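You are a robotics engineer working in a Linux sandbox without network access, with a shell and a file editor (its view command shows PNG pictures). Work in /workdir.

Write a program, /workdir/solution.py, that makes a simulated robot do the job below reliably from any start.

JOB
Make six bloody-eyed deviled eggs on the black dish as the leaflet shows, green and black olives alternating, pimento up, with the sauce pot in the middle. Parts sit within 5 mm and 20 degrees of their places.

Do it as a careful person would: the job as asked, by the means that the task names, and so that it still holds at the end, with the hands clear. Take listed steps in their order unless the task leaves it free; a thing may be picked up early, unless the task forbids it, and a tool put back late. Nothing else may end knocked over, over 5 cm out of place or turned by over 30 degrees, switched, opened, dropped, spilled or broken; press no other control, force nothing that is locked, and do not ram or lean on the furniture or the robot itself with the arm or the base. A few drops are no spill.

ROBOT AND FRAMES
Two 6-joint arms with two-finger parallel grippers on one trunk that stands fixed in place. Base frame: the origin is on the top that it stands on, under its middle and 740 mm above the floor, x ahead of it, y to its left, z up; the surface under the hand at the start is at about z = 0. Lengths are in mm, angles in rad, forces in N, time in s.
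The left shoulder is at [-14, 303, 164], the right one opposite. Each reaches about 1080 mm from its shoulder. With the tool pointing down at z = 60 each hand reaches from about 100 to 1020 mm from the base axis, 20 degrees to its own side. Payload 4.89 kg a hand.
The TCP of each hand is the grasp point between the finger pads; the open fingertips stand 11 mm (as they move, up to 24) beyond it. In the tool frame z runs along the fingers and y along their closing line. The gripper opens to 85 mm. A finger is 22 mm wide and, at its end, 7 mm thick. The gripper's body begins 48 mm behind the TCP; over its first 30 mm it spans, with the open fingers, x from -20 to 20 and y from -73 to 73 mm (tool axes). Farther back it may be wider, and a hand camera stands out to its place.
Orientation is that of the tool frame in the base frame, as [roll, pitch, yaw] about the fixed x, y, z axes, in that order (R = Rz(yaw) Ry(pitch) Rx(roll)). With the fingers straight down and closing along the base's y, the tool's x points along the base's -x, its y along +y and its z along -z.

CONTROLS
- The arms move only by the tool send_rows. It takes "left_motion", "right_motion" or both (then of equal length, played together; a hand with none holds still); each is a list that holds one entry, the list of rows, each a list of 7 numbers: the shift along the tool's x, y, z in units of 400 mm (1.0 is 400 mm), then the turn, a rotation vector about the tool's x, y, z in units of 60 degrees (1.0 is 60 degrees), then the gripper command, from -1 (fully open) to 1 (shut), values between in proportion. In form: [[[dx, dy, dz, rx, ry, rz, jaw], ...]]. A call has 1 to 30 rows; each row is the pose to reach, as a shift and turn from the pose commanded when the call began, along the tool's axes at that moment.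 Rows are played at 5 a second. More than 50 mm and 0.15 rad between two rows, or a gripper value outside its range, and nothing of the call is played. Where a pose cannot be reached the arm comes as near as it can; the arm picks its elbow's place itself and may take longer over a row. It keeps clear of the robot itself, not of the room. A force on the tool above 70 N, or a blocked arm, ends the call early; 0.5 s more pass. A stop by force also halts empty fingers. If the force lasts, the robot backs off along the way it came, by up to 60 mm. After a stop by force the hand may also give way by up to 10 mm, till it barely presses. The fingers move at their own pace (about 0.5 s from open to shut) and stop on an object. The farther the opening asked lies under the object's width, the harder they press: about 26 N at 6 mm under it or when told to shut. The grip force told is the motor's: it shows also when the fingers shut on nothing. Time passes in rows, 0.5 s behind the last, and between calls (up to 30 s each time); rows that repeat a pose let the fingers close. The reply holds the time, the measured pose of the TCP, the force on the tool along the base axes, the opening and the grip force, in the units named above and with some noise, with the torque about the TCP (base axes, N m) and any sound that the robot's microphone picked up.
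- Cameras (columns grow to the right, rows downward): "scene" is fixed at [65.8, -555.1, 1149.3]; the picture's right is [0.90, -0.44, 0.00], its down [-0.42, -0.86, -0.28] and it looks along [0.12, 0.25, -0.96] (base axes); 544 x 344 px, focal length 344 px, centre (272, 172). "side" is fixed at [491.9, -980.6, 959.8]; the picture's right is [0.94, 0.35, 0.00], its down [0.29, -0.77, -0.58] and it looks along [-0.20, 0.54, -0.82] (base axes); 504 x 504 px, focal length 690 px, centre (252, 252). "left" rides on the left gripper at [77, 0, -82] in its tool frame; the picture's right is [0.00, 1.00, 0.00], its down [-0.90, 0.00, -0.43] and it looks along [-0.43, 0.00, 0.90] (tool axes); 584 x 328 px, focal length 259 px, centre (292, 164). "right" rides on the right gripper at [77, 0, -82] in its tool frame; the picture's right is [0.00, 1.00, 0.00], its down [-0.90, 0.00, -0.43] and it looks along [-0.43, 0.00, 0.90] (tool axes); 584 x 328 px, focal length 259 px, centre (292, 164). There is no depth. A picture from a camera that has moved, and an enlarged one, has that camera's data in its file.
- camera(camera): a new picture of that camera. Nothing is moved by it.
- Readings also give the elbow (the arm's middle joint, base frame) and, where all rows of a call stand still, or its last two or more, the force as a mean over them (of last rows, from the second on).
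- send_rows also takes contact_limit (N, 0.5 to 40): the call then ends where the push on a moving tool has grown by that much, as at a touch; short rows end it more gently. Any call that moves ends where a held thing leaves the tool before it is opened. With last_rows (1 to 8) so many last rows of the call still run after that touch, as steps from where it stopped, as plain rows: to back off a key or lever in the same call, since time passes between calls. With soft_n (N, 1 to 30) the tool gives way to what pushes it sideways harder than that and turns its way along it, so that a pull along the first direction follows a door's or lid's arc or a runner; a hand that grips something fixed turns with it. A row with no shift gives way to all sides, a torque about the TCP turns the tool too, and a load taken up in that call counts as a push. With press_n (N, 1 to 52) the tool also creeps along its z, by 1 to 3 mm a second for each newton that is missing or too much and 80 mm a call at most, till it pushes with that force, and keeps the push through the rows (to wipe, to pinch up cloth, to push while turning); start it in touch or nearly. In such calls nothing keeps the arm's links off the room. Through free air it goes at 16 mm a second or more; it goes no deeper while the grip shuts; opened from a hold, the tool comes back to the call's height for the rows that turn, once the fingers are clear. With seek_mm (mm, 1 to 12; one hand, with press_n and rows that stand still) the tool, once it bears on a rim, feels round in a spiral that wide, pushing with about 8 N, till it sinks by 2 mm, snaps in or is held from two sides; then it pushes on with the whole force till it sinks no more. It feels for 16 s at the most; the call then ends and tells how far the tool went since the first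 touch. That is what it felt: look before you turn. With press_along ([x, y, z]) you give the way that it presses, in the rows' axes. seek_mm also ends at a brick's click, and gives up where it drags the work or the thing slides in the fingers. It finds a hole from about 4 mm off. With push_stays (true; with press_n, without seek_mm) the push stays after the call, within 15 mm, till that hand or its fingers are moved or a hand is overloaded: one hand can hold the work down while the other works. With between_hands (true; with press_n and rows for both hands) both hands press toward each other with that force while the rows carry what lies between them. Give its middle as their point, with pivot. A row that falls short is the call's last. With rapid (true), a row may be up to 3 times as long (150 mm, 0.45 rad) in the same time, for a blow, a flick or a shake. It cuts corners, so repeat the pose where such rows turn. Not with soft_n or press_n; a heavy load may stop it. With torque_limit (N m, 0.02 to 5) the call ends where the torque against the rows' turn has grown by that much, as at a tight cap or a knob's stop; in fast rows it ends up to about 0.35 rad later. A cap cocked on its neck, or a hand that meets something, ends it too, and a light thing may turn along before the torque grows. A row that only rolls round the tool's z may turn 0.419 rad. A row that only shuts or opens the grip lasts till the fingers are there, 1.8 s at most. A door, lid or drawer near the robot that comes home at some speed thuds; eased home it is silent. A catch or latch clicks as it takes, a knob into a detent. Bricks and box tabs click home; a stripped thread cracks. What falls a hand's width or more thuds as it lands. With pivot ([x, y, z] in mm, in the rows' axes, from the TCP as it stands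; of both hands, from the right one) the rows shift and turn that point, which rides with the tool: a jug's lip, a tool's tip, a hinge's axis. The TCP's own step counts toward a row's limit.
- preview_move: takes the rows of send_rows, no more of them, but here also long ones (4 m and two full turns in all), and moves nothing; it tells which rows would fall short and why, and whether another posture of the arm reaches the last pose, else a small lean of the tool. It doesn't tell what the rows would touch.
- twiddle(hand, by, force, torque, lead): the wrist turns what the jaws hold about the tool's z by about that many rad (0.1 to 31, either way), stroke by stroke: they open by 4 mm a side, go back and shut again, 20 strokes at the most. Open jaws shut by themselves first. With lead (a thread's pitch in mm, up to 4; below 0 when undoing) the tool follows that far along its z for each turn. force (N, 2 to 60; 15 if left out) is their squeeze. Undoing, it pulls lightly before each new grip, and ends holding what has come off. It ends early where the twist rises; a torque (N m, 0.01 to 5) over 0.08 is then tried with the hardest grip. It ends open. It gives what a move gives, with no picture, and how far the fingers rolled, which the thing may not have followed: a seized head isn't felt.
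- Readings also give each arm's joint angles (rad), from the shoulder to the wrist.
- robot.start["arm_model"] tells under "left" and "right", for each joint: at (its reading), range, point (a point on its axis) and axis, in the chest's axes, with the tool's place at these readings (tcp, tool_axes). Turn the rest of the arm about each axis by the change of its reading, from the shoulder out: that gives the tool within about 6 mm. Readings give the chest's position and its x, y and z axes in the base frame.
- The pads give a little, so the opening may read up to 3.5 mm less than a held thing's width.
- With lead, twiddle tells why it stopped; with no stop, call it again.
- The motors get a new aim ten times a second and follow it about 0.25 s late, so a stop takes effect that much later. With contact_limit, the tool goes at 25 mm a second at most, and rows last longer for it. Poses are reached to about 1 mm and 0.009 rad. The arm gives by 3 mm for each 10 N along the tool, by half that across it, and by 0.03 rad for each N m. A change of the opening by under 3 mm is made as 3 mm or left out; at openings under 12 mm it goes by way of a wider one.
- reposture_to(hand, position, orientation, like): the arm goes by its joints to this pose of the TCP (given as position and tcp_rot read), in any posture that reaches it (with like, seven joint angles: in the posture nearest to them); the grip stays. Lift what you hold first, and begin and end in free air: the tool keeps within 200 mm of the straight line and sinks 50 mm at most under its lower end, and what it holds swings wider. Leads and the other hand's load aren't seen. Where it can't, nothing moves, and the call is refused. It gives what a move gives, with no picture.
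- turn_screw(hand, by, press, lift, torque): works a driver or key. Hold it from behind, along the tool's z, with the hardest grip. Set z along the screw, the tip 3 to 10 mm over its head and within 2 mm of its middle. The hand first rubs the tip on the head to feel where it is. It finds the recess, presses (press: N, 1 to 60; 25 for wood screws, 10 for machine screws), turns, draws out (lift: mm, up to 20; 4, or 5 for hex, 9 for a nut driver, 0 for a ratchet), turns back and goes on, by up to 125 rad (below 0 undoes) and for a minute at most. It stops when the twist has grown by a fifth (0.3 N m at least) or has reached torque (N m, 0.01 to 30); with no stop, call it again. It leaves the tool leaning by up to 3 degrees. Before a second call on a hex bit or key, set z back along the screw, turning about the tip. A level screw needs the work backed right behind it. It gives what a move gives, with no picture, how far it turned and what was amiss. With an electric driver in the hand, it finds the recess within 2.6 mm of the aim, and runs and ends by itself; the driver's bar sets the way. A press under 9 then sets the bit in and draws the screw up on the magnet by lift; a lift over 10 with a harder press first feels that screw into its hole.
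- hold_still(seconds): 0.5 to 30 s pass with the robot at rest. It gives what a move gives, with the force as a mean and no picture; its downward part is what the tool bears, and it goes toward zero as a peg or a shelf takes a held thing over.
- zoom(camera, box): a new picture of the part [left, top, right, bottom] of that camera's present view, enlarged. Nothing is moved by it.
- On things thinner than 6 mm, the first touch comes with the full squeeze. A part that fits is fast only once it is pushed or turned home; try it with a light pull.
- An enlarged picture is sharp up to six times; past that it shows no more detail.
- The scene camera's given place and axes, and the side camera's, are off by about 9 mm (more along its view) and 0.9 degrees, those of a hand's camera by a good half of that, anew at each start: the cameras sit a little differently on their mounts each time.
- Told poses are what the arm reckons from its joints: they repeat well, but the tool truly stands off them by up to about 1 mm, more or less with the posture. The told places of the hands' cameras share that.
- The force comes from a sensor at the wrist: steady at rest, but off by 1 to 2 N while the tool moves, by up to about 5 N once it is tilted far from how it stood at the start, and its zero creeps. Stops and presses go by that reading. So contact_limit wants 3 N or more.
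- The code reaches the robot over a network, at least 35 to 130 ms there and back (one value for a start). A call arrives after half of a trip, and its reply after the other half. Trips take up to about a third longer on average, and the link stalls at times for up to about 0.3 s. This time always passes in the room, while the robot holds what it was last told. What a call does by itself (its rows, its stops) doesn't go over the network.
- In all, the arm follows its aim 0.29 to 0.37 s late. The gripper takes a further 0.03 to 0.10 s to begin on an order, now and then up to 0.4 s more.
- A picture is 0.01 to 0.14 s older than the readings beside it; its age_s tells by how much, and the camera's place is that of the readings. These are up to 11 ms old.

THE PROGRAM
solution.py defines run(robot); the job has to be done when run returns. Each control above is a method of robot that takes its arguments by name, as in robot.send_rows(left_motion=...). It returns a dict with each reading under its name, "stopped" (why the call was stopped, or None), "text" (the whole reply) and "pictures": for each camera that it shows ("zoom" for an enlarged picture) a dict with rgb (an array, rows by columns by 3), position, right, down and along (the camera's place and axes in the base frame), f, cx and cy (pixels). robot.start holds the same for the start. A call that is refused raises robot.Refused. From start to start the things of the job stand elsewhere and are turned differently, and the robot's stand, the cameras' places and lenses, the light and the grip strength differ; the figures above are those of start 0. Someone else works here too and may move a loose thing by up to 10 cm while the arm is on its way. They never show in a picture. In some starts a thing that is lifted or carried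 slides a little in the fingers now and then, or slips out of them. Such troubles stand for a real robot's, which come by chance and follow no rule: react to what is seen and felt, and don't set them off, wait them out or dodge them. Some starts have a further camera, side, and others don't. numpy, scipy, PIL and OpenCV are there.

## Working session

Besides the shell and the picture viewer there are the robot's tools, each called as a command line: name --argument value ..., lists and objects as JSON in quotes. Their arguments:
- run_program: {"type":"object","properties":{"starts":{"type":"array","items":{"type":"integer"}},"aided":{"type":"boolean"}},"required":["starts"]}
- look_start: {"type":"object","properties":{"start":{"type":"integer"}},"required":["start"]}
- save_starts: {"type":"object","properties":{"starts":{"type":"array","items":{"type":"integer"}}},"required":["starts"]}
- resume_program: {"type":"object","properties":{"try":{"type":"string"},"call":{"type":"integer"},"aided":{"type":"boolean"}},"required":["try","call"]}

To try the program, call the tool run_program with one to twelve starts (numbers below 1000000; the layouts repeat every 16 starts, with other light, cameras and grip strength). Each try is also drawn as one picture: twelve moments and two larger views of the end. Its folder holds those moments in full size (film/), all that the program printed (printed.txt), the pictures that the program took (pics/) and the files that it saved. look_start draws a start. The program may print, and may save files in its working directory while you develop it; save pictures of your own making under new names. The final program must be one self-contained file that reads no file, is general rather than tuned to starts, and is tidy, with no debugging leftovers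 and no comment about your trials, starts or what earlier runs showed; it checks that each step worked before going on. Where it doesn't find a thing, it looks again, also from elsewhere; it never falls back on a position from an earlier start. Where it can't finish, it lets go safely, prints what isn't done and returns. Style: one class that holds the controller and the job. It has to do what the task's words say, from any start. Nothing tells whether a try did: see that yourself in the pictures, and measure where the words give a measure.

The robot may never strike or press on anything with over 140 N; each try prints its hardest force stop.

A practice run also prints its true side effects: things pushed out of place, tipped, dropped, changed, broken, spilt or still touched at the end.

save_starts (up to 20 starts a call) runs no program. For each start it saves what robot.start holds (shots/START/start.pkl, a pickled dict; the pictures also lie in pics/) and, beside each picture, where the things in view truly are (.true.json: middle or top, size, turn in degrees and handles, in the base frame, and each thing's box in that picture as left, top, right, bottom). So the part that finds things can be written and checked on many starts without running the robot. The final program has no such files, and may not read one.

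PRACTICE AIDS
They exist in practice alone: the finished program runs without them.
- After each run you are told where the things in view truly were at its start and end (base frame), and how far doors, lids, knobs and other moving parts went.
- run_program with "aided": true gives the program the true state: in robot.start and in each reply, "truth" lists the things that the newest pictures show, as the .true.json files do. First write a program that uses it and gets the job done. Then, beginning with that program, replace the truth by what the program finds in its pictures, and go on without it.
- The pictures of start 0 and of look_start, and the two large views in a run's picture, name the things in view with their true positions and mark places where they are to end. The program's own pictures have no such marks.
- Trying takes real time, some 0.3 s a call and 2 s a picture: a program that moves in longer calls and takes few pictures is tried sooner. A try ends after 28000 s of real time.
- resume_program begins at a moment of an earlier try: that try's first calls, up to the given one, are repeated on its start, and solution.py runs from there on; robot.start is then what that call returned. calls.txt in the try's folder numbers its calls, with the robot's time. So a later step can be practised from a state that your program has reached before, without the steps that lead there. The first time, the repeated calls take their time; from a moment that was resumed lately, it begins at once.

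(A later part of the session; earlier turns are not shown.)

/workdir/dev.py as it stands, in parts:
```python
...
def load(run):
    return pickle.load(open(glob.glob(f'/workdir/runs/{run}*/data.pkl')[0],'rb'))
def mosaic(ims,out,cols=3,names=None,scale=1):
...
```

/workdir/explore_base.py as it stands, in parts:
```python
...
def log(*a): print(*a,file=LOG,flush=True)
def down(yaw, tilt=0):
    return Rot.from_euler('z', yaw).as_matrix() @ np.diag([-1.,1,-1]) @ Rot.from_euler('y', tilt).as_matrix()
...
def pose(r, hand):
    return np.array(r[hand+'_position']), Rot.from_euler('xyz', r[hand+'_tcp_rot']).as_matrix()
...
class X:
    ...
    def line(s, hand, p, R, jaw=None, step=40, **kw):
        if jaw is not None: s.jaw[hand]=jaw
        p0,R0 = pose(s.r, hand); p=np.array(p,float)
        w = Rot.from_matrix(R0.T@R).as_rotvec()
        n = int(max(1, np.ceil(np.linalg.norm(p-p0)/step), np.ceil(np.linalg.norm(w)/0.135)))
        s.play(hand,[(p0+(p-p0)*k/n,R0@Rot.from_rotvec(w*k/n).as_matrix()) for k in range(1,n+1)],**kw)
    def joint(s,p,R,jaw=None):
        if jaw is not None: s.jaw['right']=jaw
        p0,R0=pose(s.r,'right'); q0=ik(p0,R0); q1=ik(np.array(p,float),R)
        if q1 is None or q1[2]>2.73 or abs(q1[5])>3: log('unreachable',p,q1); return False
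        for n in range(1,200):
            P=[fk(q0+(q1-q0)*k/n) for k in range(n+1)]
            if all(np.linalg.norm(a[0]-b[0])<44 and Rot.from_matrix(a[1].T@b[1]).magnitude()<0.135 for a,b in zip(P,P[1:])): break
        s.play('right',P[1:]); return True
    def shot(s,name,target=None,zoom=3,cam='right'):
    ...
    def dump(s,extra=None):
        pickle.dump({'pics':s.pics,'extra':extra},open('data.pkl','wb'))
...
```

```bash
cd /workdir && cat dev.py t_cal.py t_stereo.py t_model.py t_spot.py t_col.py t_wall.py t_fing.py
```

```text
import pickle, numpy as np, cv2, glob
from PIL import Image, ImageDraw
def load(run):
    return pickle.load(open(glob.glob(f'/workdir/runs/{run}*/data.pkl')[0],'rb'))
def mosaic(ims,out,cols=3,names=None,scale=1):
    if scale!=1: ims=[cv2.resize(i,None,fx=scale,fy=scale,interpolation=cv2.INTER_AREA if scale<1 else cv2.INTER_CUBIC) for i in ims]
    h=max(i.shape[0] for i in ims); w=max(i.shape[1] for i in ims); rows=(len(ims)+cols-1)//cols
    W=np.zeros((h*rows,w*cols,3),np.uint8)
    for k,i in enumerate(ims):
        if i.ndim==2: i=np.dstack([i]*3)
        y,x=(k//cols)*h,(k%cols)*w; W[y:y+i.shape[0],x:x+i.shape[1]]=i
    im=Image.fromarray(W); d=ImageDraw.Draw(im)
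    if names:
        for k,n in enumerate(names): d.text(((k%cols)*w+2,(k//cols)*h+2),str(n),fill=(0,255,255))
    im.save(out)
from scipy.spatial.transform import Rotation as Rot
np.set_printoptions(precision=2,suppress=True,linewidth=200)
def cam(p,c):
    A=np.c_[p['right'],p['down'],p['along']]
    return p['position']+A@c[:3], A@Rot.from_rotvec(c[3:6]).as_matrix()
def proj(p,c,X):
    o,A=cam(p,c); d=(X-o)@A
    return d[...,:2]/d[...,2:]*p['f']+[p['cx'],p['cy']]
def rect(p,c,ctr,yaw,half,res):
    g=np.arange(-half,half+1e-6,res); x,y=np.meshgrid(g,-g)
    X=np.dstack([ctr[0]+x*np.cos(yaw)-y*np.sin(yaw),ctr[1]+x*np.sin(yaw)+y*np.cos(yaw),np.full_like(x,ctr[2])])
    uv=(proj(p,c,X)-.5).astype(np.float32)
    return cv2.remap(p['rgb'],uv[...,0],uv[...,1],cv2.INTER_CUBIC)
def grid(im,half,res,step):
    im=im.copy()
    for a in np.arange(-(half//step)*step,half+1,step):
        k=int(round((a+half)/res))
        if k>=im.shape[0]: continue
        c=im.shape[0]//2; w=6 if a else 12
        im[c-w:c+w,k]=(0,255,255); im[k,c-w:c+w]=(0,255,255)
    return im
from dev import *
from scipy.spatial.transform import Rotation as Rot
from scipy.optimize import least_squares
np.set_printoptions(precision=2,suppress=True,linewidth=200)
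def cam(p,c):
    A=np.c_[p['right'],p['down'],p['along']]
    return p['position']+A@c[:3], A@Rot.from_rotvec(c[3:6]).as_matrix()
def proj(p,c,X):
    o,A=cam(p,c); d=(X-o)@A
    return d[...,:2]/d[...,2:]*p['f']+[p['cx'],p['cy']]
def back(p,c,uv,z):
    o,A=cam(p,c); r=A@np.r_[(uv[0]-p['cx'])/p['f'],(uv[1]-p['cy'])/p['f'],1]
    return o+r*(z-o[2])/r[2]
def dots(p):
    im=cv2.GaussianBlur(p['rgb'].astype(np.float32),(0,0),0.8)
    red=(im[...,0]-np.maximum(im[...,1],im[...,2]))/(im[...,0]+12)
    m=(red>0.33).astype(np.uint8)
    out=[]
    for c in cv2.findContours(m,cv2.RETR_EXTERNAL,cv2.CHAIN_APPROX_NONE)[0]:
        h=cv2.convexHull(c); M=cv2.moments(h)
        if M['m00']<5: continue
        uv=np.array([M['m10'],M['m01']])/M['m00']+0.5
        P=np.array([back(p,np.zeros(6),q+0.5,18) for q in h[:,0]])
        a=cv2.contourArea(P[:,:2].astype(np.float32))
        if 12<a<75 and np.ptp(P,axis=0).max()<12: out.append((uv,back(p,np.zeros(6),uv,18),a))
    return out

import sys
cals={}
for s in range(8):
  for mode in (0,1):
    D=load('007_start%d'%s); d=D['pics']
    V=[d[k] for k in d if k[0]=='c']+[d['green'],d['black']]+[d[k] for k in d if k[0]=='s']
    T=np.array([t['centre'] for t in D['extra'] if 'olive' in t['name']])
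    obs=[]; pts=[o[1] for o in dots(V[0]) if np.linalg.norm(o[1][:2]-T.mean(0)[:2])<90]
    for i,p in enumerate(V):
        for uv,P,a in dots(p):
            e=np.linalg.norm(np.array(pts)-P,axis=1)
            if e.min()<22: obs.append((i,e.argmin(),uv))
    def pr(p,x,X):
        o,A=cam(p,x); d=(X-o)@A; n=d[:2]/d[2]
        if mode: n=n*(1+x[7]*(n@n)+x[8])
        return n*p['f']+[p['cx'],p['cy']]
    def res(x):
        X=np.c_[x[9:].reshape(-1,2),np.full(len(pts),x[6])]
        return np.concatenate([(pr(V[i],x,X[j])-uv)/0.4 for i,j,uv in obs]+[x[:3]/5,x[3:6]/.01,x[7:9]/.1])
    x0=np.r_[np.zeros(6),18,0,0,np.array(pts)[:,:2].ravel()]
    r=least_squares(res,x0,loss='soft_l1',f_scale=1.5,x_scale='jac'); x=r.x
    X=x[9:].reshape(-1,2); e=np.array([X[np.linalg.norm(X-t[:2],axis=1).argmin()]-t[:2] for t in T])
    print(s,len(obs),'t',x[:3],'rot',np.degrees(x[3:6]),'z %.2f'%x[6],'k %.4f f %.4f'%tuple(x[7:9]),'rms %.2f'%(r.fun.std()*.4),'err',e.mean(0),e.std(0))
    if not mode: cals[s]=x[:6]
pickle.dump(cals,open('cals.pkl','wb'))
from dev import *
import time
from scipy import ndimage
cals=pickle.load(open('cals.pkl','rb'))
def fingers():
    m=np.zeros((328,584),np.uint8)
    P=np.array([[0,328],[0,280],[90,250],[150,196],[204,196],[220,245],[180,328]])
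    cv2.fillPoly(m,[P,P*[-1,1]+[584,0]],1); return m
FM=fingers()
def cloud(a,b,c):
    oa,Aa=cam(a,c); ob,Ab=cam(b,c)
    if (ob-oa)@Aa[:,0]<0: a,b,oa,ob,Aa,Ab=b,a,ob,oa,Ab,Aa
    B=np.linalg.norm(ob-oa); x=(ob-oa)/B; y=np.cross(Aa[:,2],x); y/=np.linalg.norm(y); A=np.c_[x,y,np.cross(x,y)]
    K=np.array([[a['f'],0,a['cx']-.5],[0,a['f'],a['cy']-.5],[0,0,1]])
    N=112; g=[];ms=[]
    for p,Ap in ((a,Aa),(b,Ab)):
        H=K@A.T@Ap@np.linalg.inv(K)
        im=cv2.GaussianBlur(p['rgb'],(0,0),.6)
        g.append(cv2.warpPerspective(im,H,(584,328),borderMode=cv2.BORDER_REPLICATE)); ms.append(cv2.warpPerspective(1-FM,H,(584,328),flags=cv2.INTER_NEAREST))
    sg=cv2.StereoSGBM_create(0,N,5,P1=600,P2=4000,disp12MaxDiff=1,uniquenessRatio=12,speckleWindowSize=60,speckleRange=1,mode=cv2.STEREO_SGBM_MODE_HH4)
    pad=[cv2.copyMakeBorder(i,0,0,N,0,cv2.BORDER_CONSTANT) for i in g]
    d=sg.compute(*pad)[:,N:].astype(np.float32)/16
    v,u=np.mgrid[:328,:584].astype(np.float32)
    L=[np.log(cv2.cvtColor(i,cv2.COLOR_RGB2GRAY).astype(np.float32)+20) for i in g]
    Lb=cv2.remap(L[1],u-d,v,cv2.INTER_LINEAR)
    box=lambda z: cv2.blur(z,(7,7))
    ga,gb=cv2.Sobel(L[0],-1,1,0)/8,cv2.Sobel(Lb,-1,1,0)/8
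    ncc=box(ga*gb)/np.sqrt(box(ga*ga)*box(gb*gb)+1e-9)
    ok=(d>8)&(ms[0]>0)&(cv2.remap(ms[1],u-d,v,cv2.INTER_NEAREST)>0)&(u-d>4)&(ncc>.8)&(np.abs(ga)>.02)
    z=K[0,0]*B/d[ok]
    return oa+np.c_[(u[ok]-K[0,2])/K[0,0]*z,(v[ok]-K[1,2])/K[0,0]*z,z]@A.T
ims=[]
for s in (0,1,3,4,6,7):
    D=load('007_start%d'%s); d=D['pics']; t=time.time()
    Hs=[]
    for k in range(10):
        P=cloud(d['s%da'%k],d['s%db'%k],cals[s])
        i=((P[:,0]+150)/6).astype(int); j=((P[:,1]+900)/6).astype(int); ok=(i>=0)&(i<160)&(j>=0)&(j<230)&(P[:,2]>-15)
        H=np.full((160,230),-20.); np.maximum.at(H,(i[ok],j[ok]),P[ok,2]); Hs.append(H)
    H=np.max(Hs,0); print(s,time.time()-t)
    im=cv2.applyColorMap((np.sqrt(np.clip(H,0,300)/300)*255).astype(np.uint8),cv2.COLORMAP_TURBO)[...,::-1].copy(); im[H<-19]=0
    im=cv2.resize(im,None,fx=2.5,fy=2.5,interpolation=cv2.INTER_NEAREST)
    for t in D['extra']:
        if 'egg' in t['name']: cv2.circle(im,(int((t['centre'][1]+900)/6*2.5),int((t['centre'][0]+150)/6*2.5)),int(t['size'][0]/2/6*2.5)+3,(255,255,255),1)
    ims.append(im[::-1,::-1])
mosaic(ims,'view/a.png',3)
exec(open('src/a_head.py').read()+open('src/b_vision.py').read())
from dev import load,mosaic,pickle
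np.set_printoptions(precision=2,suppress=True,linewidth=200)
cals=pickle.load(open('cals.pkl','rb'))
def box(x,y,z): return np.array(list(itertools.product(x,y,z)),float)
FING=[b*[1,s,1] for s in (1,-1) for b in (box((-12,12),(41,52),(-28,12)),box((-18,18),(36,75),(-50,-18)))]
def V(p,s): return mount_view(make_view(p,pose(*p['tool']),FING),twist(cals[s]))
def refine(cases,build,par,slack,rounds=4):
    par=np.array(par,float)
    for it in range(rounds):
        L=build(par); A=[];b=[]; sc=[]
        for c in cases:
            T,score=fit(c['views'],L,c['T'],slack); c['fit']=T; sc.append(score)
            J=[];e=[];G=[]
            for i,line in enumerate(L):
                for v in c['views']:
                    E=trace(v,line,T,1.2); E=E[E[:,7]>0]
                    if not len(E): continue
                    idx=[np.abs(line.points-p).sum(1).argmin() for p in E[:,:3]]
                    loc=E[:,3:6]@T[:3,:3]; w=1/(1+(E[:,6]/.4)**2)
                    g=np.array([((build(par+np.eye(len(par))[k])[i].points-line.points)[idx]*loc).sum(1) for k in range(len(par))]).T
                    J.append(np.c_[loc,np.cross(E[:,:3],loc)]*w[:,None]); e.append(E[:,6]*w); G.append(g*w[:,None])
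            J=np.vstack(J+[np.diag(.5/np.array(slack))]); e=np.concatenate(e+[np.zeros(6)]); G=np.vstack(G+[np.zeros((6,len(par)))])
            Pm=lambda M: M-J@np.linalg.lstsq(J,M,rcond=None)[0]
            A.append(Pm(G)); b.append(Pm(e))
        A=np.vstack(A+[np.eye(len(par))*.3]); b=np.concatenate(b+[np.zeros(len(par))])
        par+=np.linalg.lstsq(A,b,rcond=None)[0]
    d=np.array([untwist(inverse(c['T'])@c['fit']) for c in cases]); d[:,3:]*=57.3
    print(' par',par,'\n score',np.percentile(sc,[0,10,50,100]),'dev mean',d.mean(0),'std',d.std(0),'max',np.abs(d).max(0))
    return par
if __name__=='__main__':
    C={k:[] for k in ('egg','yolk','olive','dish')}
    for s in range(8):
        D=load('007_start%d'%s); d=D['pics']; T=D['extra']; vs={k:V(p,s) for k,p in d.items() if k[0]!='s'}
        P=lambda t: shift(*t['centre'][:2],t['foot_top_z'][1])@turn(z=np.radians(t['yaw']))
        for k,t in enumerate(t for t in T if 'egg half' in t['name']):
            if 'egg%da'%k in d and t['tilt']==0 and t['centre'][2] in (10,19): C['egg'].append(dict(views=[vs['egg%da'%k],vs['egg%db'%k]],T=P(t)))
        for t in T:
            if 'olive' in t['name']: C['olive'].append(dict(views=[vs[k] for k in ('c0','c1','c3','c4','green','black')],T=P(t)))
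            if 'yolk' in t['name']: C['yolk'].append(dict(views=[vs[k] for k in ('c0','c1','c2','c3','c4','c5','yolk')],T=P(t)))
        C['dish'].append(dict(views=[vs['dish0'],vs['dish1']],T=P(T[0])))
    print('egg'); refine(C['egg'],lambda p:[ring(p[0],p[1],0,'red',1),ring(p[2],p[3],0,'red',-1,(-9,.1)),ring(p[4],p[4],0,'light'),ring(p[5],p[5],p[6],'light',0,(-9,.4))],[24.3,18.4,27,20.7,14,8,-10],[5,5,5,.3,.3,.3])
    print('yolk'); refine(C['yolk'][::2],lambda p:[ring(p[0],p[0],0,'light'),ring(p[1],p[1],p[2],'light',0,(-9,.2)),ring(p[3],p[3],0,'light')],[10.3,8.2,-6,12.8],[5,5,5,.3,.3,.01])
    print('olive'); refine(C['olive'][::2],lambda p:[ring(p[0],p[0],0,'red',-1,count=24),ring(p[1],p[1],p[2],'light')],[4.15,8.7,0],[5,5,5,.3,.3,.01])
    def dish(p):
        L=[ring(p[0],p[0],0,'light',0,(-9,0),96),ring(p[1],p[1],p[2],'light',0,(.1,9),96),ring(p[3],p[3],0,'light'),ring(p[4],p[4],p[5],'light',0,(-9,0))]
        for k in range(6): L+=moved([ring(p[7],p[8],0,'light',count=32),ring(p[9],p[10],p[11],'light',0,(-9,.7),24)],turn(z=k*np.pi/3)@shift(p[6]))
        return L
    print('dish'); refine(C['dish'],dish,[108.5,109,-12,21,20,-7,68,25,19.3,16.5,12.5,-7],[5,5,5,.001,.001,.3])
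from t_model import *
import time
PAT={'egg half':(Pattern('pink',[(25.8,19.4)],[(19.5,15),(32,26)],0.03,1.5),25,6),
'yolk':(Pattern('amber',[(4,4),(10.5,10.5)],[(20,20)],0.15,1.5),26,6),
'olive':(Pattern('pink',[(1.5,1.5)],[(7,7),(11,11)],0.1,1.0),18,6),
'pot':(Pattern('crimson',[(6,6),(14,14)],[(27,27)],0.12,2),30,1),
'dish':(Pattern('dark',[(38,38),(98,98)],[(122,122)],0.1,4),15,1)}
for s in range(8):
    D=load('007_start%d'%s); d=D['pics']; vs=[V(p,s) for k,p in d.items() if k[0]=='s']
    print('==',s)
    for n,(pat,z,cnt) in PAT.items():
        t=time.time(); F=sight(vs,pat,z,(330,-250),650)
        T=[t for t in D['extra'] if n in t['name']]
        out=[]
        for w,P in F[:cnt+4]:
            e=min([np.linalg.norm(P[:2,3]-t['centre'][:2]) for t in T]+[99])
            out.append('%.1f:'%w+('e%.0f/z%.0f'%(e,P[2,3]) if e<12 else '(%d,%d,%d)'%tuple(P[:3,3])))
        print('  %-8s %.1fs n=%d'%(n,time.time()-t,len(F)),' '.join(out))
from dev import *
cals=pickle.load(open('cals.pkl','rb'))
S={}
t=np.linspace(0,2*np.pi,24,endpoint=False)
for s in range(8):
    D=load('007_start%d'%s); d=D['pics']
    for k,p in d.items():
        L=np.log(cv2.GaussianBlur(p['rgb'].astype(np.float32),(0,0),.6)+10)
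        for th in D['extra']:
            n=th['name']; c=np.r_[th['centre'][:2],th['foot_top_z'][1]]; y=np.radians(th['yaw'])
            rings={'dyed egg half':[('band',25.7,19.5),('face',19,15.5),('floor',4,4)],'yolk ball':[('top',11.5,11.5),('floor',4,4)],'green olive':[('pim',2,2),('ring',6.5,6.5)],'black olive':[('pim',2,2),('ring',6.5,6.5)],'deviled egg dish':[('top',100,100),('out',120,120)]}[n]
            for nm,a,b in rings:
                X=c+np.c_[a*np.cos(t),b*np.sin(t),0*t]@Rot.from_euler('z',y).as_matrix().T
                uv=proj(p,cals[s],X)
                if uv.min()<3 or uv[:,0].max()>580 or uv[:,1].max()>(205 if k[0]=='s' else 280) or ((X-p['position'])@p['along']).min()<50: continue
                v=cv2.remap(L,(uv[None,:,0]-.5).astype(np.float32),(uv[None,:,1]-.5).astype(np.float32),cv2.INTER_LINEAR)[0]
                S.setdefault((n,nm,'far' if k[0]=='s' else 'near'),[]).append(np.median(np.c_[v[:,0]-v[:,1],v[:,1]-v[:,2],v.mean(1)],0))
for k,v in sorted(S.items()):
    v=np.array(v); print('%-18s %-6s %-5s'%k,len(v),'red',np.percentile(v[:,0],[0,5,50,95,100]),'yel',np.percentile(v[:,1],[0,5,50,95,100]),'lum',np.percentile(v[:,2],[0,50,100]))
from t_model import *
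from PIL import Image
ims=[]
for s in (1,2,4,7):
    D=load('007_start%d'%s); d=D['pics']; vs=[V(p,s) for k,p in d.items() if k[0]=='s']
    st=[];rg=[]
    for v in vs:
        im,seen,P=plan_view(v,'rgb',(-150,-850),(900,400),0,3); im=im.astype(np.float32); im[~seen]=np.nan; st.append(im)
    import warnings; warnings.simplefilter('ignore')
    m=np.nan_to_num(np.nanmedian(st,0)).astype(np.uint8)
    for x in range(0,900,100): m[int((x+150)/3),::6]=(255,0,255)
    ims.append(m[::-1,::-1])
mosaic(ims,'view/a.png',4,scale=1.08)
from dev import *
from scipy.spatial.transform import Rotation as Rot
cals=pickle.load(open('cals.pkl','rb'))
ims=[]
for s in (0,2,4):
    d=load('007_start%d'%s)['pics']; V=[d[k] for k in d if k[0]=='s']
    med=np.median([p['rgb'] for p in V],0).astype(np.uint8)
    print(np.mean([p['tool'][1].T@(p['position']-p['tool'][0]) for p in V],0), np.round(np.mean([p['tool'][1].T@np.c_[p['right'],p['down'],p['along']] for p in V],0),4).tolist())
    A=np.array([[0,1,0],[-.902,0,-.4319],[-.4319,0,.902]]).T; x=cals[s]
    o=np.array([76.5,0,-81.5])+A@x[:3]; A=A@Rot.from_rotvec(x[3:6]).as_matrix()
    for sg,u0 in ((-1,130),(1,364)):
        big=cv2.resize(np.clip(med[195:328,u0:u0+90]*1.8,0,255).astype(np.uint8),None,fx=4,fy=4,interpolation=cv2.INTER_CUBIC)
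        P=np.array([[11,49.6,11],[11,42.6,11],[-11,42.6,11],[-11,42.6,-26]])*[1,sg,1]
        q=(P-o)@A; uv=(q[:,:2]/q[:,2:]*259+[292-u0,164-195])*4-.5
        cv2.polylines(big,[np.round(uv*16).astype(np.int32)],False,(255,0,0),1,cv2.LINE_AA,4)
        ims.append(big)
mosaic(ims,'view/a.png',6,scale=0.8)
```

View /workdir/start0/pics/000_scene.png

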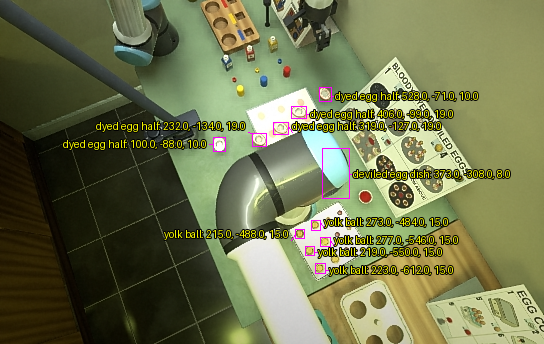

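View /workdir/start0/pics/000_side.png

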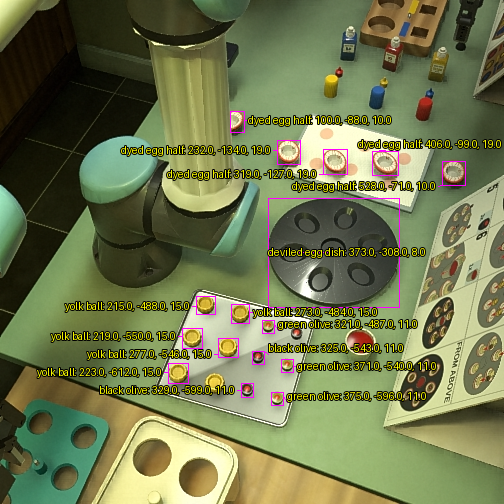

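```bash
cd /workdir && python3 - <<'E'
import pickle,json,numpy as np
for s in (0,5,9):
    d=pickle.load(open(f'shots/{s}/start.pkl','rb'))
    print([k for k in d.keys()]) if s==0 else None
    print(json.dumps(d['arm_model']['right'],default=lambda a:np.round(a,3).tolist())[:1500])
    print(d['chest position'] if 'chest position' in d else None)
E
cp solution.py old_collect.py
cat explore_base.py > solution.py; cat >> solution.py <<'E'
def tip(o):
    s=(o/2-5.2)/57.15; return 24-57.15*(1-np.sqrt(1-s*s))
def jaw(o): return 1-2*o/85
def run(robot):
    x=X(robot)
    things=robot.start['truth']
    p,R=pose(x.r,'left')
    x.line('left',[p[0]-30,p[1],380],R,settle=0); x.line('left',[400,520,420],R,settle=0)
    p,R=pose(x.r,'right'); x.line('right',[p[0],p[1],350],R,settle=0)
    R=down(0)
    x.joint(np.array([440,-660,200.]),R)
    for o in (85,58,42,29,18,0):
        x.line('right',[440,-660,tip(o)+12],R,jaw=jaw(o),settle=3)
        x.line('right',[440,-660,tip(o)-8],R,step=2,contact_limit=4,settle=0)
        log('TOUCH',o,round(tip(o),1),x.r['text'])
        x.line('right',[440,-660,tip(o)+12],R)
    D=things[0]; dc=np.r_[D['centre'][:2],15.]; dy=np.radians(D['yaw'])
    wells=[(dc+68*np.array([np.cos(dy+k*np.pi/3),np.sin(dy+k*np.pi/3),0]),dy+k*np.pi/3) for k in range(6)]
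    w,wy=max(wells,key=lambda w:w[0][0]); wy=(wy+np.pi/2)%np.pi-np.pi/2
    def transfer(name,src,yaw,width,depth,dst,yaw2):
        R=down(yaw); R2=down(yaw2); up=np.array([0,0,1.]); off=(tip(width)-depth)*up
        p,R0=pose(x.r,'right'); x.line('right',[p[0],p[1],130],R0)
        x.joint(np.r_[src[:2],130],R,jaw=jaw(width+16))
        x.shot(name+'_over',src,2)
        x.line('right',src+off+18*up,R)
        x.line('right',src+off,R,step=4,contact_limit=4)
        x.shot(name+'_open')
        x.line('right',src+off,R,jaw=jaw(width-7),settle=3); log('GRIP',name,x.r['text'])
        x.shot(name+'_shut')
        x.line('right',np.r_[src[:2],130],R); x.shot(name+'_up',np.r_[src[:2],130-off[2]],2)
        x.joint(np.r_[dst[:2],130],R2)
        x.line('right',dst+off+45*up-35*R2[:,0],R2); x.shot(name+'_hover')
        x.line('right',dst+off+14*up,R2)
        x.line('right',dst+off-4*up,R2,step=2,contact_limit=3.5); log('SET',name,dst+off,x.r['text'])
        x.shot(name+'_set')
        p,_=pose(x.r,'right')
        x.line('right',p,R2,jaw=jaw(width+10),settle=3)
        x.line('right',p+70*up,R2); x.shot(name+'_done',dst,2)
        log(robot.zoom(camera='right',box=[200,60,400,260]).get('truth'))
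    top=lambda t: np.r_[t['centre'][:2],t['foot_top_z'][1]]
    pick=lambda n: max((t for t in things if n in t['name'] and t['centre'][0]<420),key=lambda t:t['centre'][0])
    e=pick('egg half'); transfer('egg',top(e),(np.radians(e['yaw'])+np.pi/2)%np.pi-np.pi/2,42,10,w+[0,0,13],wy)
    transfer('yolk',top(pick('yolk')),0,29,9,w+[0,0,26],0)
    transfer('olive',top(pick('green')),0,18,6.5,w+[0,0,35],0)
    x.line('right',[480,-430,130],down(0,.3),jaw=-1)
    r=robot.zoom(camera='right',box=[150,20,440,260]); log(r.get('truth')); x.shot('pot0')
    x.line('right',[440,-430,110],down(.5,.6),jaw=-1);x.shot('pot1')
    x.line('right',[450,-470,90],down(-.3,0),jaw=-1);x.shot('pot2')
    x.line('right',[450,-470,200],down(-.3,0))
    x.dump(things)
E
```

```text
['stopped', 'text', 'time', 'left_position', 'left_tcp_rot', 'left_ft_force', 'left_moment', 'left_opening', 'left_grasp_force', 'left_joint angles', 'left_elbow', 'right_position', 'right_tcp_rot', 'right_ft_force', 'right_moment', 'right_opening', 'right_grasp_force', 'right_joint angles', 'right_elbow', 'chest position', 'chest axes', 'pictures', 'arm_model']
{"at": [-1.54305, 0.01885, 0.0, 1.55666, 1.57499, 1.56992, -1.54182], "range": [[-2.96706, 2.96706], [-1.65806, 1.95477], [0.0, 0.0], [0.03491, 2.86234], [-1.15192, 4.76475], [-2.96706, 2.96706], [-3.05433, 3.05433]], "point": [[60.0, -420.0, 0.0], [197.9, -416.2, 0.0], [197.9, -416.2, 0.0], [67.2, -427.8, 425.0], [78.1, -819.6, 423.1], [205.1, -816.1, 423.1], [207.9, -916.0, 323.1]], "axis": [[0.0, 0.0, 1.0], [0.9996, 0.0278, 0.0], [0.0, 0.0, 0.0], [0.9996, 0.0278, 0.0], [-0.9996, -0.0278, 0.0], [-0.0278, 0.9996, 0.0006], [0.0009, 0.0006, -1.0]], "slides": [false, false, false, false, false, false, false], "tcp": [208.1, -915.9, 181.0], "tool_axes": [[-1.0,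 0.0012, -0.0009], [0.0012, 1.0, 0.0006], [0.0009, 0.0006, -1.0]]}
[-0.1, 0.0, 164.2]
{"at": [-1.66958, -0.27437, 0.0, 2.07363, 1.80066, 1.57062, -1.66906], "range": [[-2.96706, 2.96706], [-1.65806, 1.95477], [0.0, 0.0], [0.03491, 2.86234], [-1.15192, 4.76475], [-2.96706, 2.96706], [-3.05433, 3.05433]], "point": [[60.0, -420.0, 0.0], [197.3, -433.6, 0.0], [197.3, -433.6, 0.0], [78.3, -306.1, 409.1], [40.7, -686.1, 320.4], [167.0, -698.6, 320.4], [157.2, -798.3, 220.5]], "axis": [[0.0, 0.0, 1.0], [0.9951, -0.0986, 0.0], [0.0, 0.0, 0.0], [0.9951, -0.0986, 0.0], [-0.9951, 0.0986, 0.0], [0.0986, 0.9951, -0.0014], [0.0001, -0.0014, -1.0]], "slides": [false, false, false, false, false, false, false], "tcp": [157.2, -798.5, 78.4], "tool_axes": [[-1.0, 0.0006, -0.0001], [0.0006, 1.0, -0.0014], [0.0001, -0.0014, -1.0]]}
[0.1, 0.0, 163.9]
{"at": [-1.54409, 0.04032, 0.0, 1.79699, 1.8387, 1.5701, -1.54444], "range": [[-2.96706, 2.96706], [-1.65806, 1.95477], [0.0, 0.0], [0.03491, 2.86234], [-1.15192, 4.76475], [-2.96706, 2.96706], [-3.05433, 3.05433]], "point": [[60.0, -420.0, 0.0], [198.0, -416.3, 0.0], [198.0, -416.3, 0.0], [67.5, -436.9, 424.7], [77.5, -815.0, 321.4], [204.5, -811.6, 321.4], [207.2, -911.7, 221.5]], "axis": [[0.0, 0.0, 1.0], [0.9996, 0.0266, 0.0], [0.0, 0.0, 0.0], [0.9996, 0.0266, 0.0], [-0.9996, -0.0266, 0.0], [-0.0266, 0.9996, -0.0013], [0.0008, -0.0012, -1.0]], "slides": [false, false, false, false, false, false, false], "tcp": [207.3, -911.8, 79.5], "tool_axes": [[-1.0, -0.0002, -0.0008], [-0.0002, 1.0, -0.0012], [0.0008, -0.0012, -1.0]]}
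[-0.1, -0.0, 164.0]
```

run_program --starts '[0]' --aided true

```text
start 0: the program ran to its end; ended at 116 s after 90 calls; force stops 0; side effects: none; picture: runs/008_start0/film.png
truly, at the start (base frame, mm): deviled egg dish middle [373.0, -308.0, 8.0], turned -91.0 degrees; yolk ball middle [215.0, -488.0, 15.0], turned -86.0 degrees; green olive middle [321.0, -487.0, 11.0], turned -86.0 degrees; dyed egg half middle [100.0, -88.0, 10.0], turned 77.0 degrees; yolk ball middle [219.0, -550.0, 15.0], turned -86.0 degrees; black olive middle [325.0, -543.0, 11.0], turned -86.0 degrees; dyed egg half middle [232.0, -134.0, 19.0], turned 114.0 degrees; yolk ball middle [223.0, -612.0, 15.0], turned -86.0 degrees; green olive middle [375.0, -596.0, 11.0], turned -86.0 degrees; dyed egg half middle [319.0, -127.0, 19.0], turned 124.0 degrees; yolk ball middle [273.0, -484.0, 15.0], turned -86.0 degrees; black olive middle [329.0, -599.0, 11.0], turned -86.0 degrees; dyed egg half middle [528.0, -71.0, 10.0], turned -88.0 degrees; yolk ball middle [277.0, -546.0, 15.0], turned -86.0 degrees; green olive middle [371.0, -540.0, 11.0], turned -86.0 degrees; dyed egg half middle [406.0, -99.0, 19.0], turned 134.0 degrees
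truly, at the end (base frame, mm): deviled egg dish middle [373.0, -308.0, 8.0], turned -91.0 degrees; yolk ball middle [215.0, -488.0, 15.0], turned -86.0 degrees; green olive middle [321.0, -487.0, 11.0], turned -86.0 degrees; dyed egg half middle [100.0, -88.0, 10.0], turned 77.0 degrees; yolk ball middle [219.0, -550.0, 15.0], turned -86.0 degrees; black olive middle [325.0, -543.0, 11.0], turned -86.0 degrees; dyed egg half middle [232.0, -134.0, 19.0], turned 114.0 degrees; yolk ball middle [223.0, -612.0, 15.0], turned -86.0 degrees; green olive middle [433.0, -276.0, 44.0], turned -86.0 degrees; dyed egg half middle [319.0, -127.0, 19.0], turned 124.0 degrees; yolk ball middle [273.0, -484.0, 15.0], turned -86.0 degrees; black olive middle [329.0, -599.0, 11.0], turned -86.0 degrees; dyed egg half middle [528.0, -71.0, 10.0], turned -88.0 degrees; yolk ball middle [433.0, -275.0, 31.0], turned -76.0 degrees; green olive middle [371.0, -540.0, 11.0], turned -86.0 degrees; dyed egg half middle [433.0, -275.0, 18.0], turned -150.0 degrees
```

```bash
cd /workdir && cut -c1-420 runs/008_start0/log.txt | grep -v '^left\|^chest\|joint angles\|elbow\|moment\|tcp_rot' | head -150; python3 - <<'E'
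from dev import *
d=load('008_start0')['pics']
k=[n for n in d if not n.startswith('pot')]
mosaic([d[n]['rgb'] for n in k],'view/a.png',4,k,0.7)
k=[n for n in d if n.startswith('pot')]
mosaic([d[n]['rgb'] for n in k],'view/b.png',3,k,1)
E
```

```text
move left [445.   -1.7 380. ] err [-0.5  0.2 -0.3] [-0.    -0.002 -0.   ] None 1.3 0.92 [0.1, -0.3, -0.4] 85.2 0.1
move left [400. 520. 420.] err [-0.4 -0.2  0.2] [-0.003 -0.002 -0.   ] None 4.8 2.33 [0.6, -0.5, 0.1] 85.2 0.0
move right [ 207.9 -916.   350. ] err [ 0.  -0.1  0.4] [0. 0. 0.] None 5.8 0.65 [0.0, 0.8, -1.0] 85.2 0.1
move right [ 440. -660.  200.] err [-0.3  0.5 -0.4] [-0.0004  0.     -0.0016] None 8.5 1.9 [0.3, -0.8, 0.4] 85.2 0.0
move right [ 440.  -660.    22.1] err [-0.1   0.2  -0.05] [ 0.0016 -0.     -0.0016] None 10.8 1.41 [0.2, 0.1, -0.1] 85.2 0.0
move right [ 440.  -660.     2.1] err [-0.1   0.1   8.45] [ 0.0016 -0.     -0.0016] stopped in row 8 (right hand): the force on the tool changed by as much as was asked; the commanded pose now lies on the row's line, as far along as the tool got 13.1 1.87 [0.9, -0.3, 1.0] 85.2 0.4
TOUCH 85 10.1 time: 13.1
right_position: [439.9, -659.9, 10.6]
right_ft_force: [0.9, -0.3, 1.0]
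right_opening: 85.2
right_grasp_force: 0.4
right joints allow a turn about the tool's z of: [3.84, -2.094]
stopped in row 8 (right hand): the force on the tool changed by as much as was asked; the commanded pose now lies on the row's line, as far along as the tool got
move right [ 440.  -660.    22.1] err [-0.1   0.1   0.15] [0.0016 0.     0.0066] None 14.2 0.7 [0.6, 0.5, -0.5] 85.2 0.2
move right [ 440.  -660.    30.8] err [ 0.8  -0.2   0.19] [ 0.0016 -0.     -0.0016] None 15.7 0.94 [0.0, 0.1, -0.6] 58.0 0.0
move right [ 440.  -660.    10.8] err [0.2  0.   7.99] [ 0.0016 -0.     -0.0016] stopped in row 9 (right hand): the force on the tool changed by as much as was asked; the commanded pose now lies on the row's line, as far along as the tool got 18.0 1.12 [0.2, -0.8, -0.1] 58.0 0.1
TOUCH 58 18.8 time: 18.0
right_position: [440.2, -660.0, 18.8]
right_ft_force: [0.2, -0.8, -0.1]
right_opening: 58.0
right_grasp_force: 0.1
right joints allow a turn about the tool's z of: [3.84, -2.094]
stopped in row 9 (right hand): the force on the tool changed by as much as was asked; the commanded pose now lies on the row's line, as far along as the tool got
move right [ 440.  -660.    30.8] err [-0.5   0.    0.39] [-0.0066  0.004  -0.0016] None 19.2 0.82 [-0.1, -0.7, -0.8] 58.0 0.0
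move right [ 440.  -660.    33.8] err [ 0.5  -0.3  -0.57] [ 0.0016 -0.     -0.0016] None 20.7 0.77 [-0.1, 0.3, -0.2] 42.0 0.0
move right [ 440.  -660.    13.8] err [-0.3   0.1   8.03] [ 0.0016 -0.     -0.0016] stopped in row 8 (right hand): the force on the tool changed by as much as was asked; the commanded pose now lies on the row's line, as far along as the tool got 22.9 1.18 [0.3, -0.2, 0.7] 42.0 0.0
TOUCH 42 21.8 time: 22.9
right_position: [439.7, -659.9, 21.8]
right_ft_force: [0.3, -0.2, 0.7]
right_opening: 42.0
right_grasp_force: 0.0
right joints allow a turn about the tool's z of: [3.84, -2.094]
stopped in row 8 (right hand): the force on the tool changed by as much as was asked; the commanded pose now lies on the row's line, as far along as the tool got
move right [ 440.  -660.    33.8] err [-0.2   0.    0.23] [ 0.0006 -0.001   0.0056] None 24.1 0.61 [-0.2, -0.1, -0.4] 42.0 0.0
move right [ 440.  -660.    35.2] err [-0.1  -0.2  -0.34] [ 0.0006 -0.001   0.0056] None 25.6 1.09 [0.3, 0.3, -0.3] 29.2 0.0
move right [ 440.  -660.    15.2] err [0.   0.   7.96] [-0.0006 -0.002  -0.0036] stopped in row 8 (right hand): the force on the tool changed by as much as was asked; the commanded pose now lies on the row's line, as far along as the tool got 27.8 1.1 [-0.3, -0.9, 0.3] 29.2 0.6
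TOUCH 29 23.2 time: 27.8
right_position: [440.0, -660.0, 23.2]
right_ft_force: [-0.3, -0.9, 0.3]
right_opening: 29.2
right_grasp_force: 0.6
right joints allow a turn about the tool's z of: [3.84, -2.094]
stopped in row 8 (right hand): the force on the tool changed by as much as was asked; the commanded pose now lies on the row's line, as far along as the tool got
move right [ 440.  -660.    35.2] err [-0.2  -0.1   0.26] [-0.0006 -0.002  -0.0036] None 28.9 0.67 [0.1, -0.1, -1.1] 29.2 0.0
move right [ 440.  -660.    35.9] err [ 0.9  -0.3  -0.67] [-0.0006 -0.002   0.0046] None 30.4 0.9 [-0.1, 0.4, -0.7] 18.5 0.0
move right [ 440.  -660.    15.9] err [-0.2   0.1   7.93] [-0.0006 -0.002   0.0046] stopped in row 8 (right hand): the force on the tool changed by as much as was asked; the commanded pose now lies on the row's line, as far along as the tool got 32.7 1.6 [0.0, 0.2, 0.9] 18.5 0.0
TOUCH 18 23.9 time: 32.7
right_position: [439.8, -659.9, 23.8]
right_ft_force: [0.0, 0.2, 0.9]
right_opening: 18.5
right_grasp_force: 0.0
right joints allow a turn about the tool's z of: [3.84, -2.094]
stopped in row 8 (right hand): the force on the tool changed by as much as was asked; the commanded pose now lies on the row's line, as far along as the tool got
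move right [ 440.  -660.    35.9] err [-0.5   0.2   0.23] [ 0.0036  0.007  -0.0036] None 33.8 0.71 [0.7, 0.6, -0.5] 18.5 0.1
move right [ 440.  -660.    35.8] err [ 0.6  -0.5  -0.56] [-0.0006 -0.002  -0.0036] None 35.3 0.99 [1.0, 0.5, -0.8] 0.0 19.0
move right [ 440.  -660.    15.8] err [0.1  0.   7.84] [-0.0006 -0.002  -0.0036] stopped in row 8 (right hand): the force on the tool changed by as much as was asked; the commanded pose now lies on the row's line, as far along as the tool got 37.6 1.3 [-0.5, -0.7, 0.9] 0.0 19.5
TOUCH 0 23.8 time: 37.6
right_position: [440.1, -660.0, 23.6]
right_ft_force: [-0.5, -0.7, 0.9]
right_opening: 0.0
right_grasp_force: 19.5
right joints allow a turn about the tool's z of: [3.84, -2.094]
stopped in row 8 (right hand): the force on the tool changed by as much as was asked; the commanded pose now lies on the row's line, as far along as the tool got
move right [ 440.  -660.    35.8] err [-0.2   0.    0.24] [ 0.0006 -0.002   0.0056] None 38.7 0.89 [0.5, 0.1, -0.5] 0.0 19.1
move right [ 439.8 -660.   130. ] err [ 0.8  0.7 -0.5] [-0.0022  0.004   0.    ] None 40.2 1.0 [0.2, -0.3, -0.8] 0.0 19.3
move right [406. -99. 130.] err [-0.   0.4 -0.9] [-0.0053  0.0026 -0.0017] None 44.2 1.86 [1.1, -0.2, 0.1] 58.0 0.0
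move right [406.  -99.   58.8] err [ 0.4  -0.4   0.13] [ 0.0047 -0.0005 -0.0017] None 45.6 0.77 [0.0, 0.2, -0.1] 58.0 0.0
move right [406.  -99.   40.8] err [0.6  0.   0.03] [ 0.0053 -0.0026 -0.0017] None 47.5 1.05 [-0.1, -0.3, -0.1] 58.0 0.0
move right [406.  -99.   40.8] err [-0.6   0.2   0.23] [-0.0025  0.0026  0.0073] None 49.1 2.04 [-0.5, 0.4, 0.5] 40.4 16.8
GRIP egg time: 49.1
right_position: [405.4, -98.8, 41.0]
right_ft_force: [-0.5, 0.4, 0.5]
right_mean force: [-0.23, 0.22, 0.56]
right_opening: 40.4
right_grasp_force: 16.8
right joints allow a turn about the tool's z of: [1.745, -4.189]
move right [406. -99. 130.] err [-0.3  0.3  0.4] [-0.0039  0.004  -0.0017] None 50.7 1.76 [0.5, -0.8, -0.1] 40.4 16.7
move right [ 432.5 -275.   130. ] err [-0.07  0.03 -0.  ] [ 0.0028 -0.0042  0.0014] None 53.8 2.94 [0.0, 0.3, -0.9] 40.4 17.2
move right [ 463.1 -258.1   84.8] err [ 0.01  0.06 -0.87] [-0.0013  0.0016  0.0004] None 55.1 1.34 [-0.7, 0.1, 0.2] 40.4 17.1
move right [ 432.5 -275.    53.8] err [0.03 0.23 0.13] [-0.0013  0.0016  0.0004] None 56.5 1.15 [0.6, -0.5, -0.2] 40.4 17.1
move right [ 432.5 -275.    35.8] err [1.03 0.13 4.73] [-0.0004 -0.0002  0.0004] stopped in row 10 (right hand): the force on the tool changed by as much as was asked; the commanded pose now lies on the row's line, as far along as the tool got 59.1 2.16 [0.2, 0.2, 0.9] 40.4 16.7
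SET egg [ 432.47414009 -275.03294582   39.7725136 ] time: 59.1
right_position: [433.5, -274.9, 40.5]
right_ft_force: [0.2, 0.2, 0.9]
right_opening: 40.4
right_grasp_force: 16.7
right joints allow a turn about the tool's z of: [3.491, -2.443]
stopped in row 10 (right hand): the force on the tool changed by as much as was asked; the commanded pose now lies on the row's line, as far along as the tool got
move right [ 433.5 -274.9   40.5] err [0. 0. 0.] [-0.0004 -0.0002  0.0004] None 60.9 1.3 [0.0, 0.0, 0.6] 52.4 0.1
move right [ 433.5 -274.9  110.5] err [-0.9 -1.   0. ] [ 0.     -0.0034 -0.0086] None 62.2 0.9 [-0.1, -0.7, -1.2] 52.4 0.0
[{'name': 'deviled egg dish', 'centre': [373.0, -308.0, 8.0], 'size': [220.0, 220.0, 15.0], 'yaw': -91.0, 'tilt': 0, 'foot_top_z': [0.0, 15.0]}, {'name': 'yolk ball', 'centre': [215.0, -488.0, 15.0], 'size': [29.0, 29.0, 22.0], 'yaw': -86.0, 'tilt': 0, 'foot_top_z': [4.0, 26.0]}, {'name': 'green olive', 'centre': [321.0, -487.0, 11.0], 'size': [18.0, 18.0, 14.0], 'yaw': -86.0, 'tilt': 0, 'foot_top_z': [4.0, 18.0]}, {
move right [ 432.6 -275.9  130. ] err [-0.2  0.3 -0.4] [0. 0. 0.] None 63.5 0.61 [0.0, -0.2, -0.6] 52.4 0.2
move right [ 277. -546.  130.] err [ 1.4 -0.3  0. ] [0.0016 0.002  0.0036] None 66.5 1.62 [1.0, -0.1, -0.6] 45.2 0.0
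move right [ 277.  -546.    58.2] err [ 0.1  -0.3   0.66] [0.0016 0.002  0.0036] None 67.9 0.77 [1.0, -0.1, -0.2] 45.2 0.1
move right [ 277.  -546.    40.2] err [ 0.2   0.2  -0.64] [-0.0016 -0.007  -0.0046] None 69.8 0.99 [0.2, -0.7, 0.1] 45.2 0.1
move right [ 277.  -546.    40.2] err [ 0.2   0.2  -0.24] [0.0016 0.002  0.0006] None 72.1 1.87 [1.3, -0.2, -0.5] 27.6 15.7
GRIP yolk time: 72.1
right_position: [277.2, -545.8, 40.0]
right_ft_force: [1.3, -0.2, -0.5]
right_mean force: [1.0, -0.1, -0.3]
right_opening: 27.6
right_grasp_force: 15.7
right joints allow a turn about the tool's z of: [4.014, -1.92]
move right [ 277. -546.  130.] err [-0.1  0.5  0.4] [-0.0016  0.     -0.0006] None 73.7 1.45 [0.5, 0.4, -0.6] 27.6 16.0
move right [ 432.5 -275.   130. ] err [-0.67 -0.37 -0.7 ] [-0.0016  0.002  -0.0006] None 76.8 3.03 [-0.3, 0.0, 0.0] 26.8 14.3
move right [ 467.5 -275.   100.2] err [-0.07  0.43 -0.34] [-0.0016  0.     -0.0006] None 78.1 1.51 [0.1, -0.3, -0.6] 26.8 14.4
move right [ 432.5 -275.    69.2] err [ 0.03 -0.37  1.06] [-0.0016  0.002  -0.0006] None 79.5 1.6 [0.6, 0.0, -0.7] 26.8 15.1
move right [ 432.5 -275.    51.2] err [-0.17  0.03  4.16] [ 0.0056 -0.002  -0.0006] stopped in row 10 (right hand): the force on the tool changed by as much as was asked; the commanded pose now lies on the row's line, as far along as the tool got 82.1 3.21 [0.7, 0.0, 0.2] 26.8 14.9
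SET yolk [ 432.47414009 -275.03294582   55.23823015] time: 82.1
right_position: [432.3, -275.0, 55.4]
right_ft_force: [0.7, 0.0, 0.2]
right_opening: 26.8
right_grasp_force: 14.9
right joints allow a turn about the tool's z of: [2.967, -2.967]
stopped in row 10 (right hand): the force on the tool changed by as much as was asked; the commanded pose now lies on the row's line, as far along as the tool got
move right [ 432.3 -275.    55.4] err [0.  0.1 0. ] [-0.0016  0.002  -0.0004] None 83.7 1.63 [0.5, 0.1, -0.6] 39.3 0.0
move right [ 432.3 -275.   125.4] err [-0.2  0.   0.2] [-0.0016 -0.003   0.0006] None 85.0 1.19 [0.1, -0.4, -1.0] 39.3 0.1
[{'name': 'deviled egg dish', 'centre': [373.0, -308.0, 8.0], 'size': [220.0, 220.0, 15.0], 'yaw': -91.0, 'tilt': 0, 'foot_top_z': [0.0, 15.0]}, {'name': 'yolk ball', 'centre': [215.0, -488.0, 15.0], 'size': [29.0, 29.0, 22.0], 'yaw': -86.0, 'tilt': 0, 'foot_top_z': [4.0, 26.0]}, {'name': 'green olive', 'centre': [321.0, -487.0, 11.0], 'size': [18.0, 18.0, 14.0], 'yaw': -86.0, 'tilt': 0, 'foot_top_z': [4.0, 18.0]}, {
move right [ 432.1 -275.   130. ] err [ 0.3 -0.1 -0.4] [0. 0. 0.] None 86.4 0.83 [-0.3, -0.6, -1.1] 39.3 0.0
move right [ 375. -596.  130.] err [ 0.4  0.1 -0.5] [-0.0006 -0.003   0.0016] None 89.1 2.3 [-0.3, 0.0, -0.3] 34.5 0.1
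move right [ 375.  -596.    53.4] err [0.5  0.   0.33] [0.0036 0.002  0.0016] None 90.5 1.09 [0.2, 0.3, -0.5] 34.5 0.0
move right [ 375.  -596.    35.4] err [ 0.1  -0.1  -0.37] [0.0036 0.     0.0016] None 92.5 1.47 [0.2, -0.4, 0.2] 34.5 0.2
move right [ 375.  -596.    35.4] err [-0.1   0.    0.83] [-0.0056  0.005   0.0016] None 94.7 1.93 [0.6, -0.2, 0.3] 17.2 26.3
GRIP olive time: 94.7
right_position: [374.9, -596.0, 36.2]
right_ft_force: [0.6, -0.2, 0.3]
right_mean force: [0.56, -0.25, 0.2]
right_opening: 17.2
right_grasp_force: 26.3
right joints allow a turn about the tool's z of: [3.84, -2.094]
move right [ 375. -596.  130.] err [-0.6  0.  -0.4] [ 0.0016 -0.002   0.0006] None 96.3 1.35 [1.0, 0.0, -0.7] 17.2 26.1
move right [ 432.5 -275.   130. ] err [ 1.13  0.03 -0.5 ] [0.0016 0.     0.0016] None 99.2 2.58 [0.7, -0.9, -0.5] 17.2 25.8
move right [ 467.5 -275.   112.4] err [ 0.43 -0.57 -0.07] [-0.0036 -0.002  -0.0066] None 100.3 1.04 [0.2, -0.3, -0.6] 17.2 25.7
move right [ 432.5 -275.    81.4] err [-0.27 -0.17  0.33] [-0.0036 -0.002   0.0016] None 101.7 1.24 [0.4, -0.3, -0.3] 17.2 26.2
move right [ 432.5 -275.    63.4] err [ 0.03 -0.07  5.43] [-0.0036 -0.002   0.0016] stopped in row 10 (right hand): the force on the tool changed by as much as was asked; the commanded pose now lies on the row's line, as far along as the tool got 104.2 2.22 [-0.2, 0.4, -0.2] 17.2 26.7
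SET olive [ 432.47414009 -275.03294582   67.37352585] time: 104.2
right_position: [432.5, -275.1, 68.8]
right_ft_force: [-0.2, 0.4, -0.2]
right_opening: 17.2
right_grasp_force: 26.7
right joints allow a turn about the tool's z of: [2.967, -2.967]
stopped in row 10 (right hand): the force on the tool changed by as much as was asked; the commanded pose now lies on the row's line, as far along as the tool got
move right [ 432.5 -275.1   68.8] err [ 0.  -0.1  0.1] [0.0086 0.002  0.0016] None 105.9 1.42 [-0.1, 0.4, -0.3] 27.6 0.1
move right [ 432.5 -275.1  138.8] err [-0.7  0.7 -0.1] [-0.0016  0.002   0.0004] None 107.2 0.97 [0.3, -0.4, -1.0] 27.6 0.0
[{'name': 'deviled egg dish', 'centre': [373.0, -308.0, 8.0], 'size': [220.0, 220.0, 15.0], 'yaw': -91.0, 'tilt': 0, 'foot_top_z': [0.0, 15.0]}, {'name': 'yolk ball', 'centre': [215.0, -488.0, 15.0], 'size': [29.0, 29.0, 22.0], 'yaw': -86.0, 'tilt': 0, 'foot_top_z': [4.0, 26.0]}, {'name': 'green olive', 'centre': [321.0, -487.0, 11.0], 'size': [18.0, 18.0, 14.0], 'yaw': -86.0, 'tilt': 0, 'foot_top_z': [4.0, 18.0]}, {
move right [ 480. -430.  130.] err [ 0.2 -0.6 -0.1] [-0.0004  0.     -0.0005] None 109.3 1.28 [0.5, -1.1, -0.6] 85.2 0.1
[{'name': 'deviled egg dish', 'centre': [373.0, -308.0, 8.0], 'size': [220.0, 220.0, 15.0], 'yaw': -91.0, 'tilt': 0, 'foot_top_z': [0.0, 15.0]}, {'name': 'yolk ball', 'centre': [215.0, -488.0, 15.0], 'size': [29.0, 29.0, 22.0], 'yaw': -86.0, 'tilt': 0, 'foot_top_z': [4.0, 26.0]}, {'name': 'green olive', 'centre': [321.0, -487.0, 11.0], 'size': [18.0, 18.0, 14.0], 'yaw': -86.0, 'tilt': 0, 'foot_top_z': [4.0, 18.0]}, {
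move right [ 440. -430.  110.] err [-0.1  0.2  0.1] [ 0.0033  0.0018 -0.002 ] None 111.4 1.22 [0.4, -2.3, -1.9] 85.2 0.0
move right [ 450. -470.   90.] err [0.  0.4 0.6] [-0.0068 -0.0031 -0.0006] None 114.1 1.57 [0.3, -0.3, -0.1] 85.2 0.1
move right [ 450. -470.  200.] err [-0.5 -0.6 -0.5] [ 0.0043  0.0018 -0.0006] None 115.7 0.86 [0.4, -0.1, -1.4] 85.2 0.0
```

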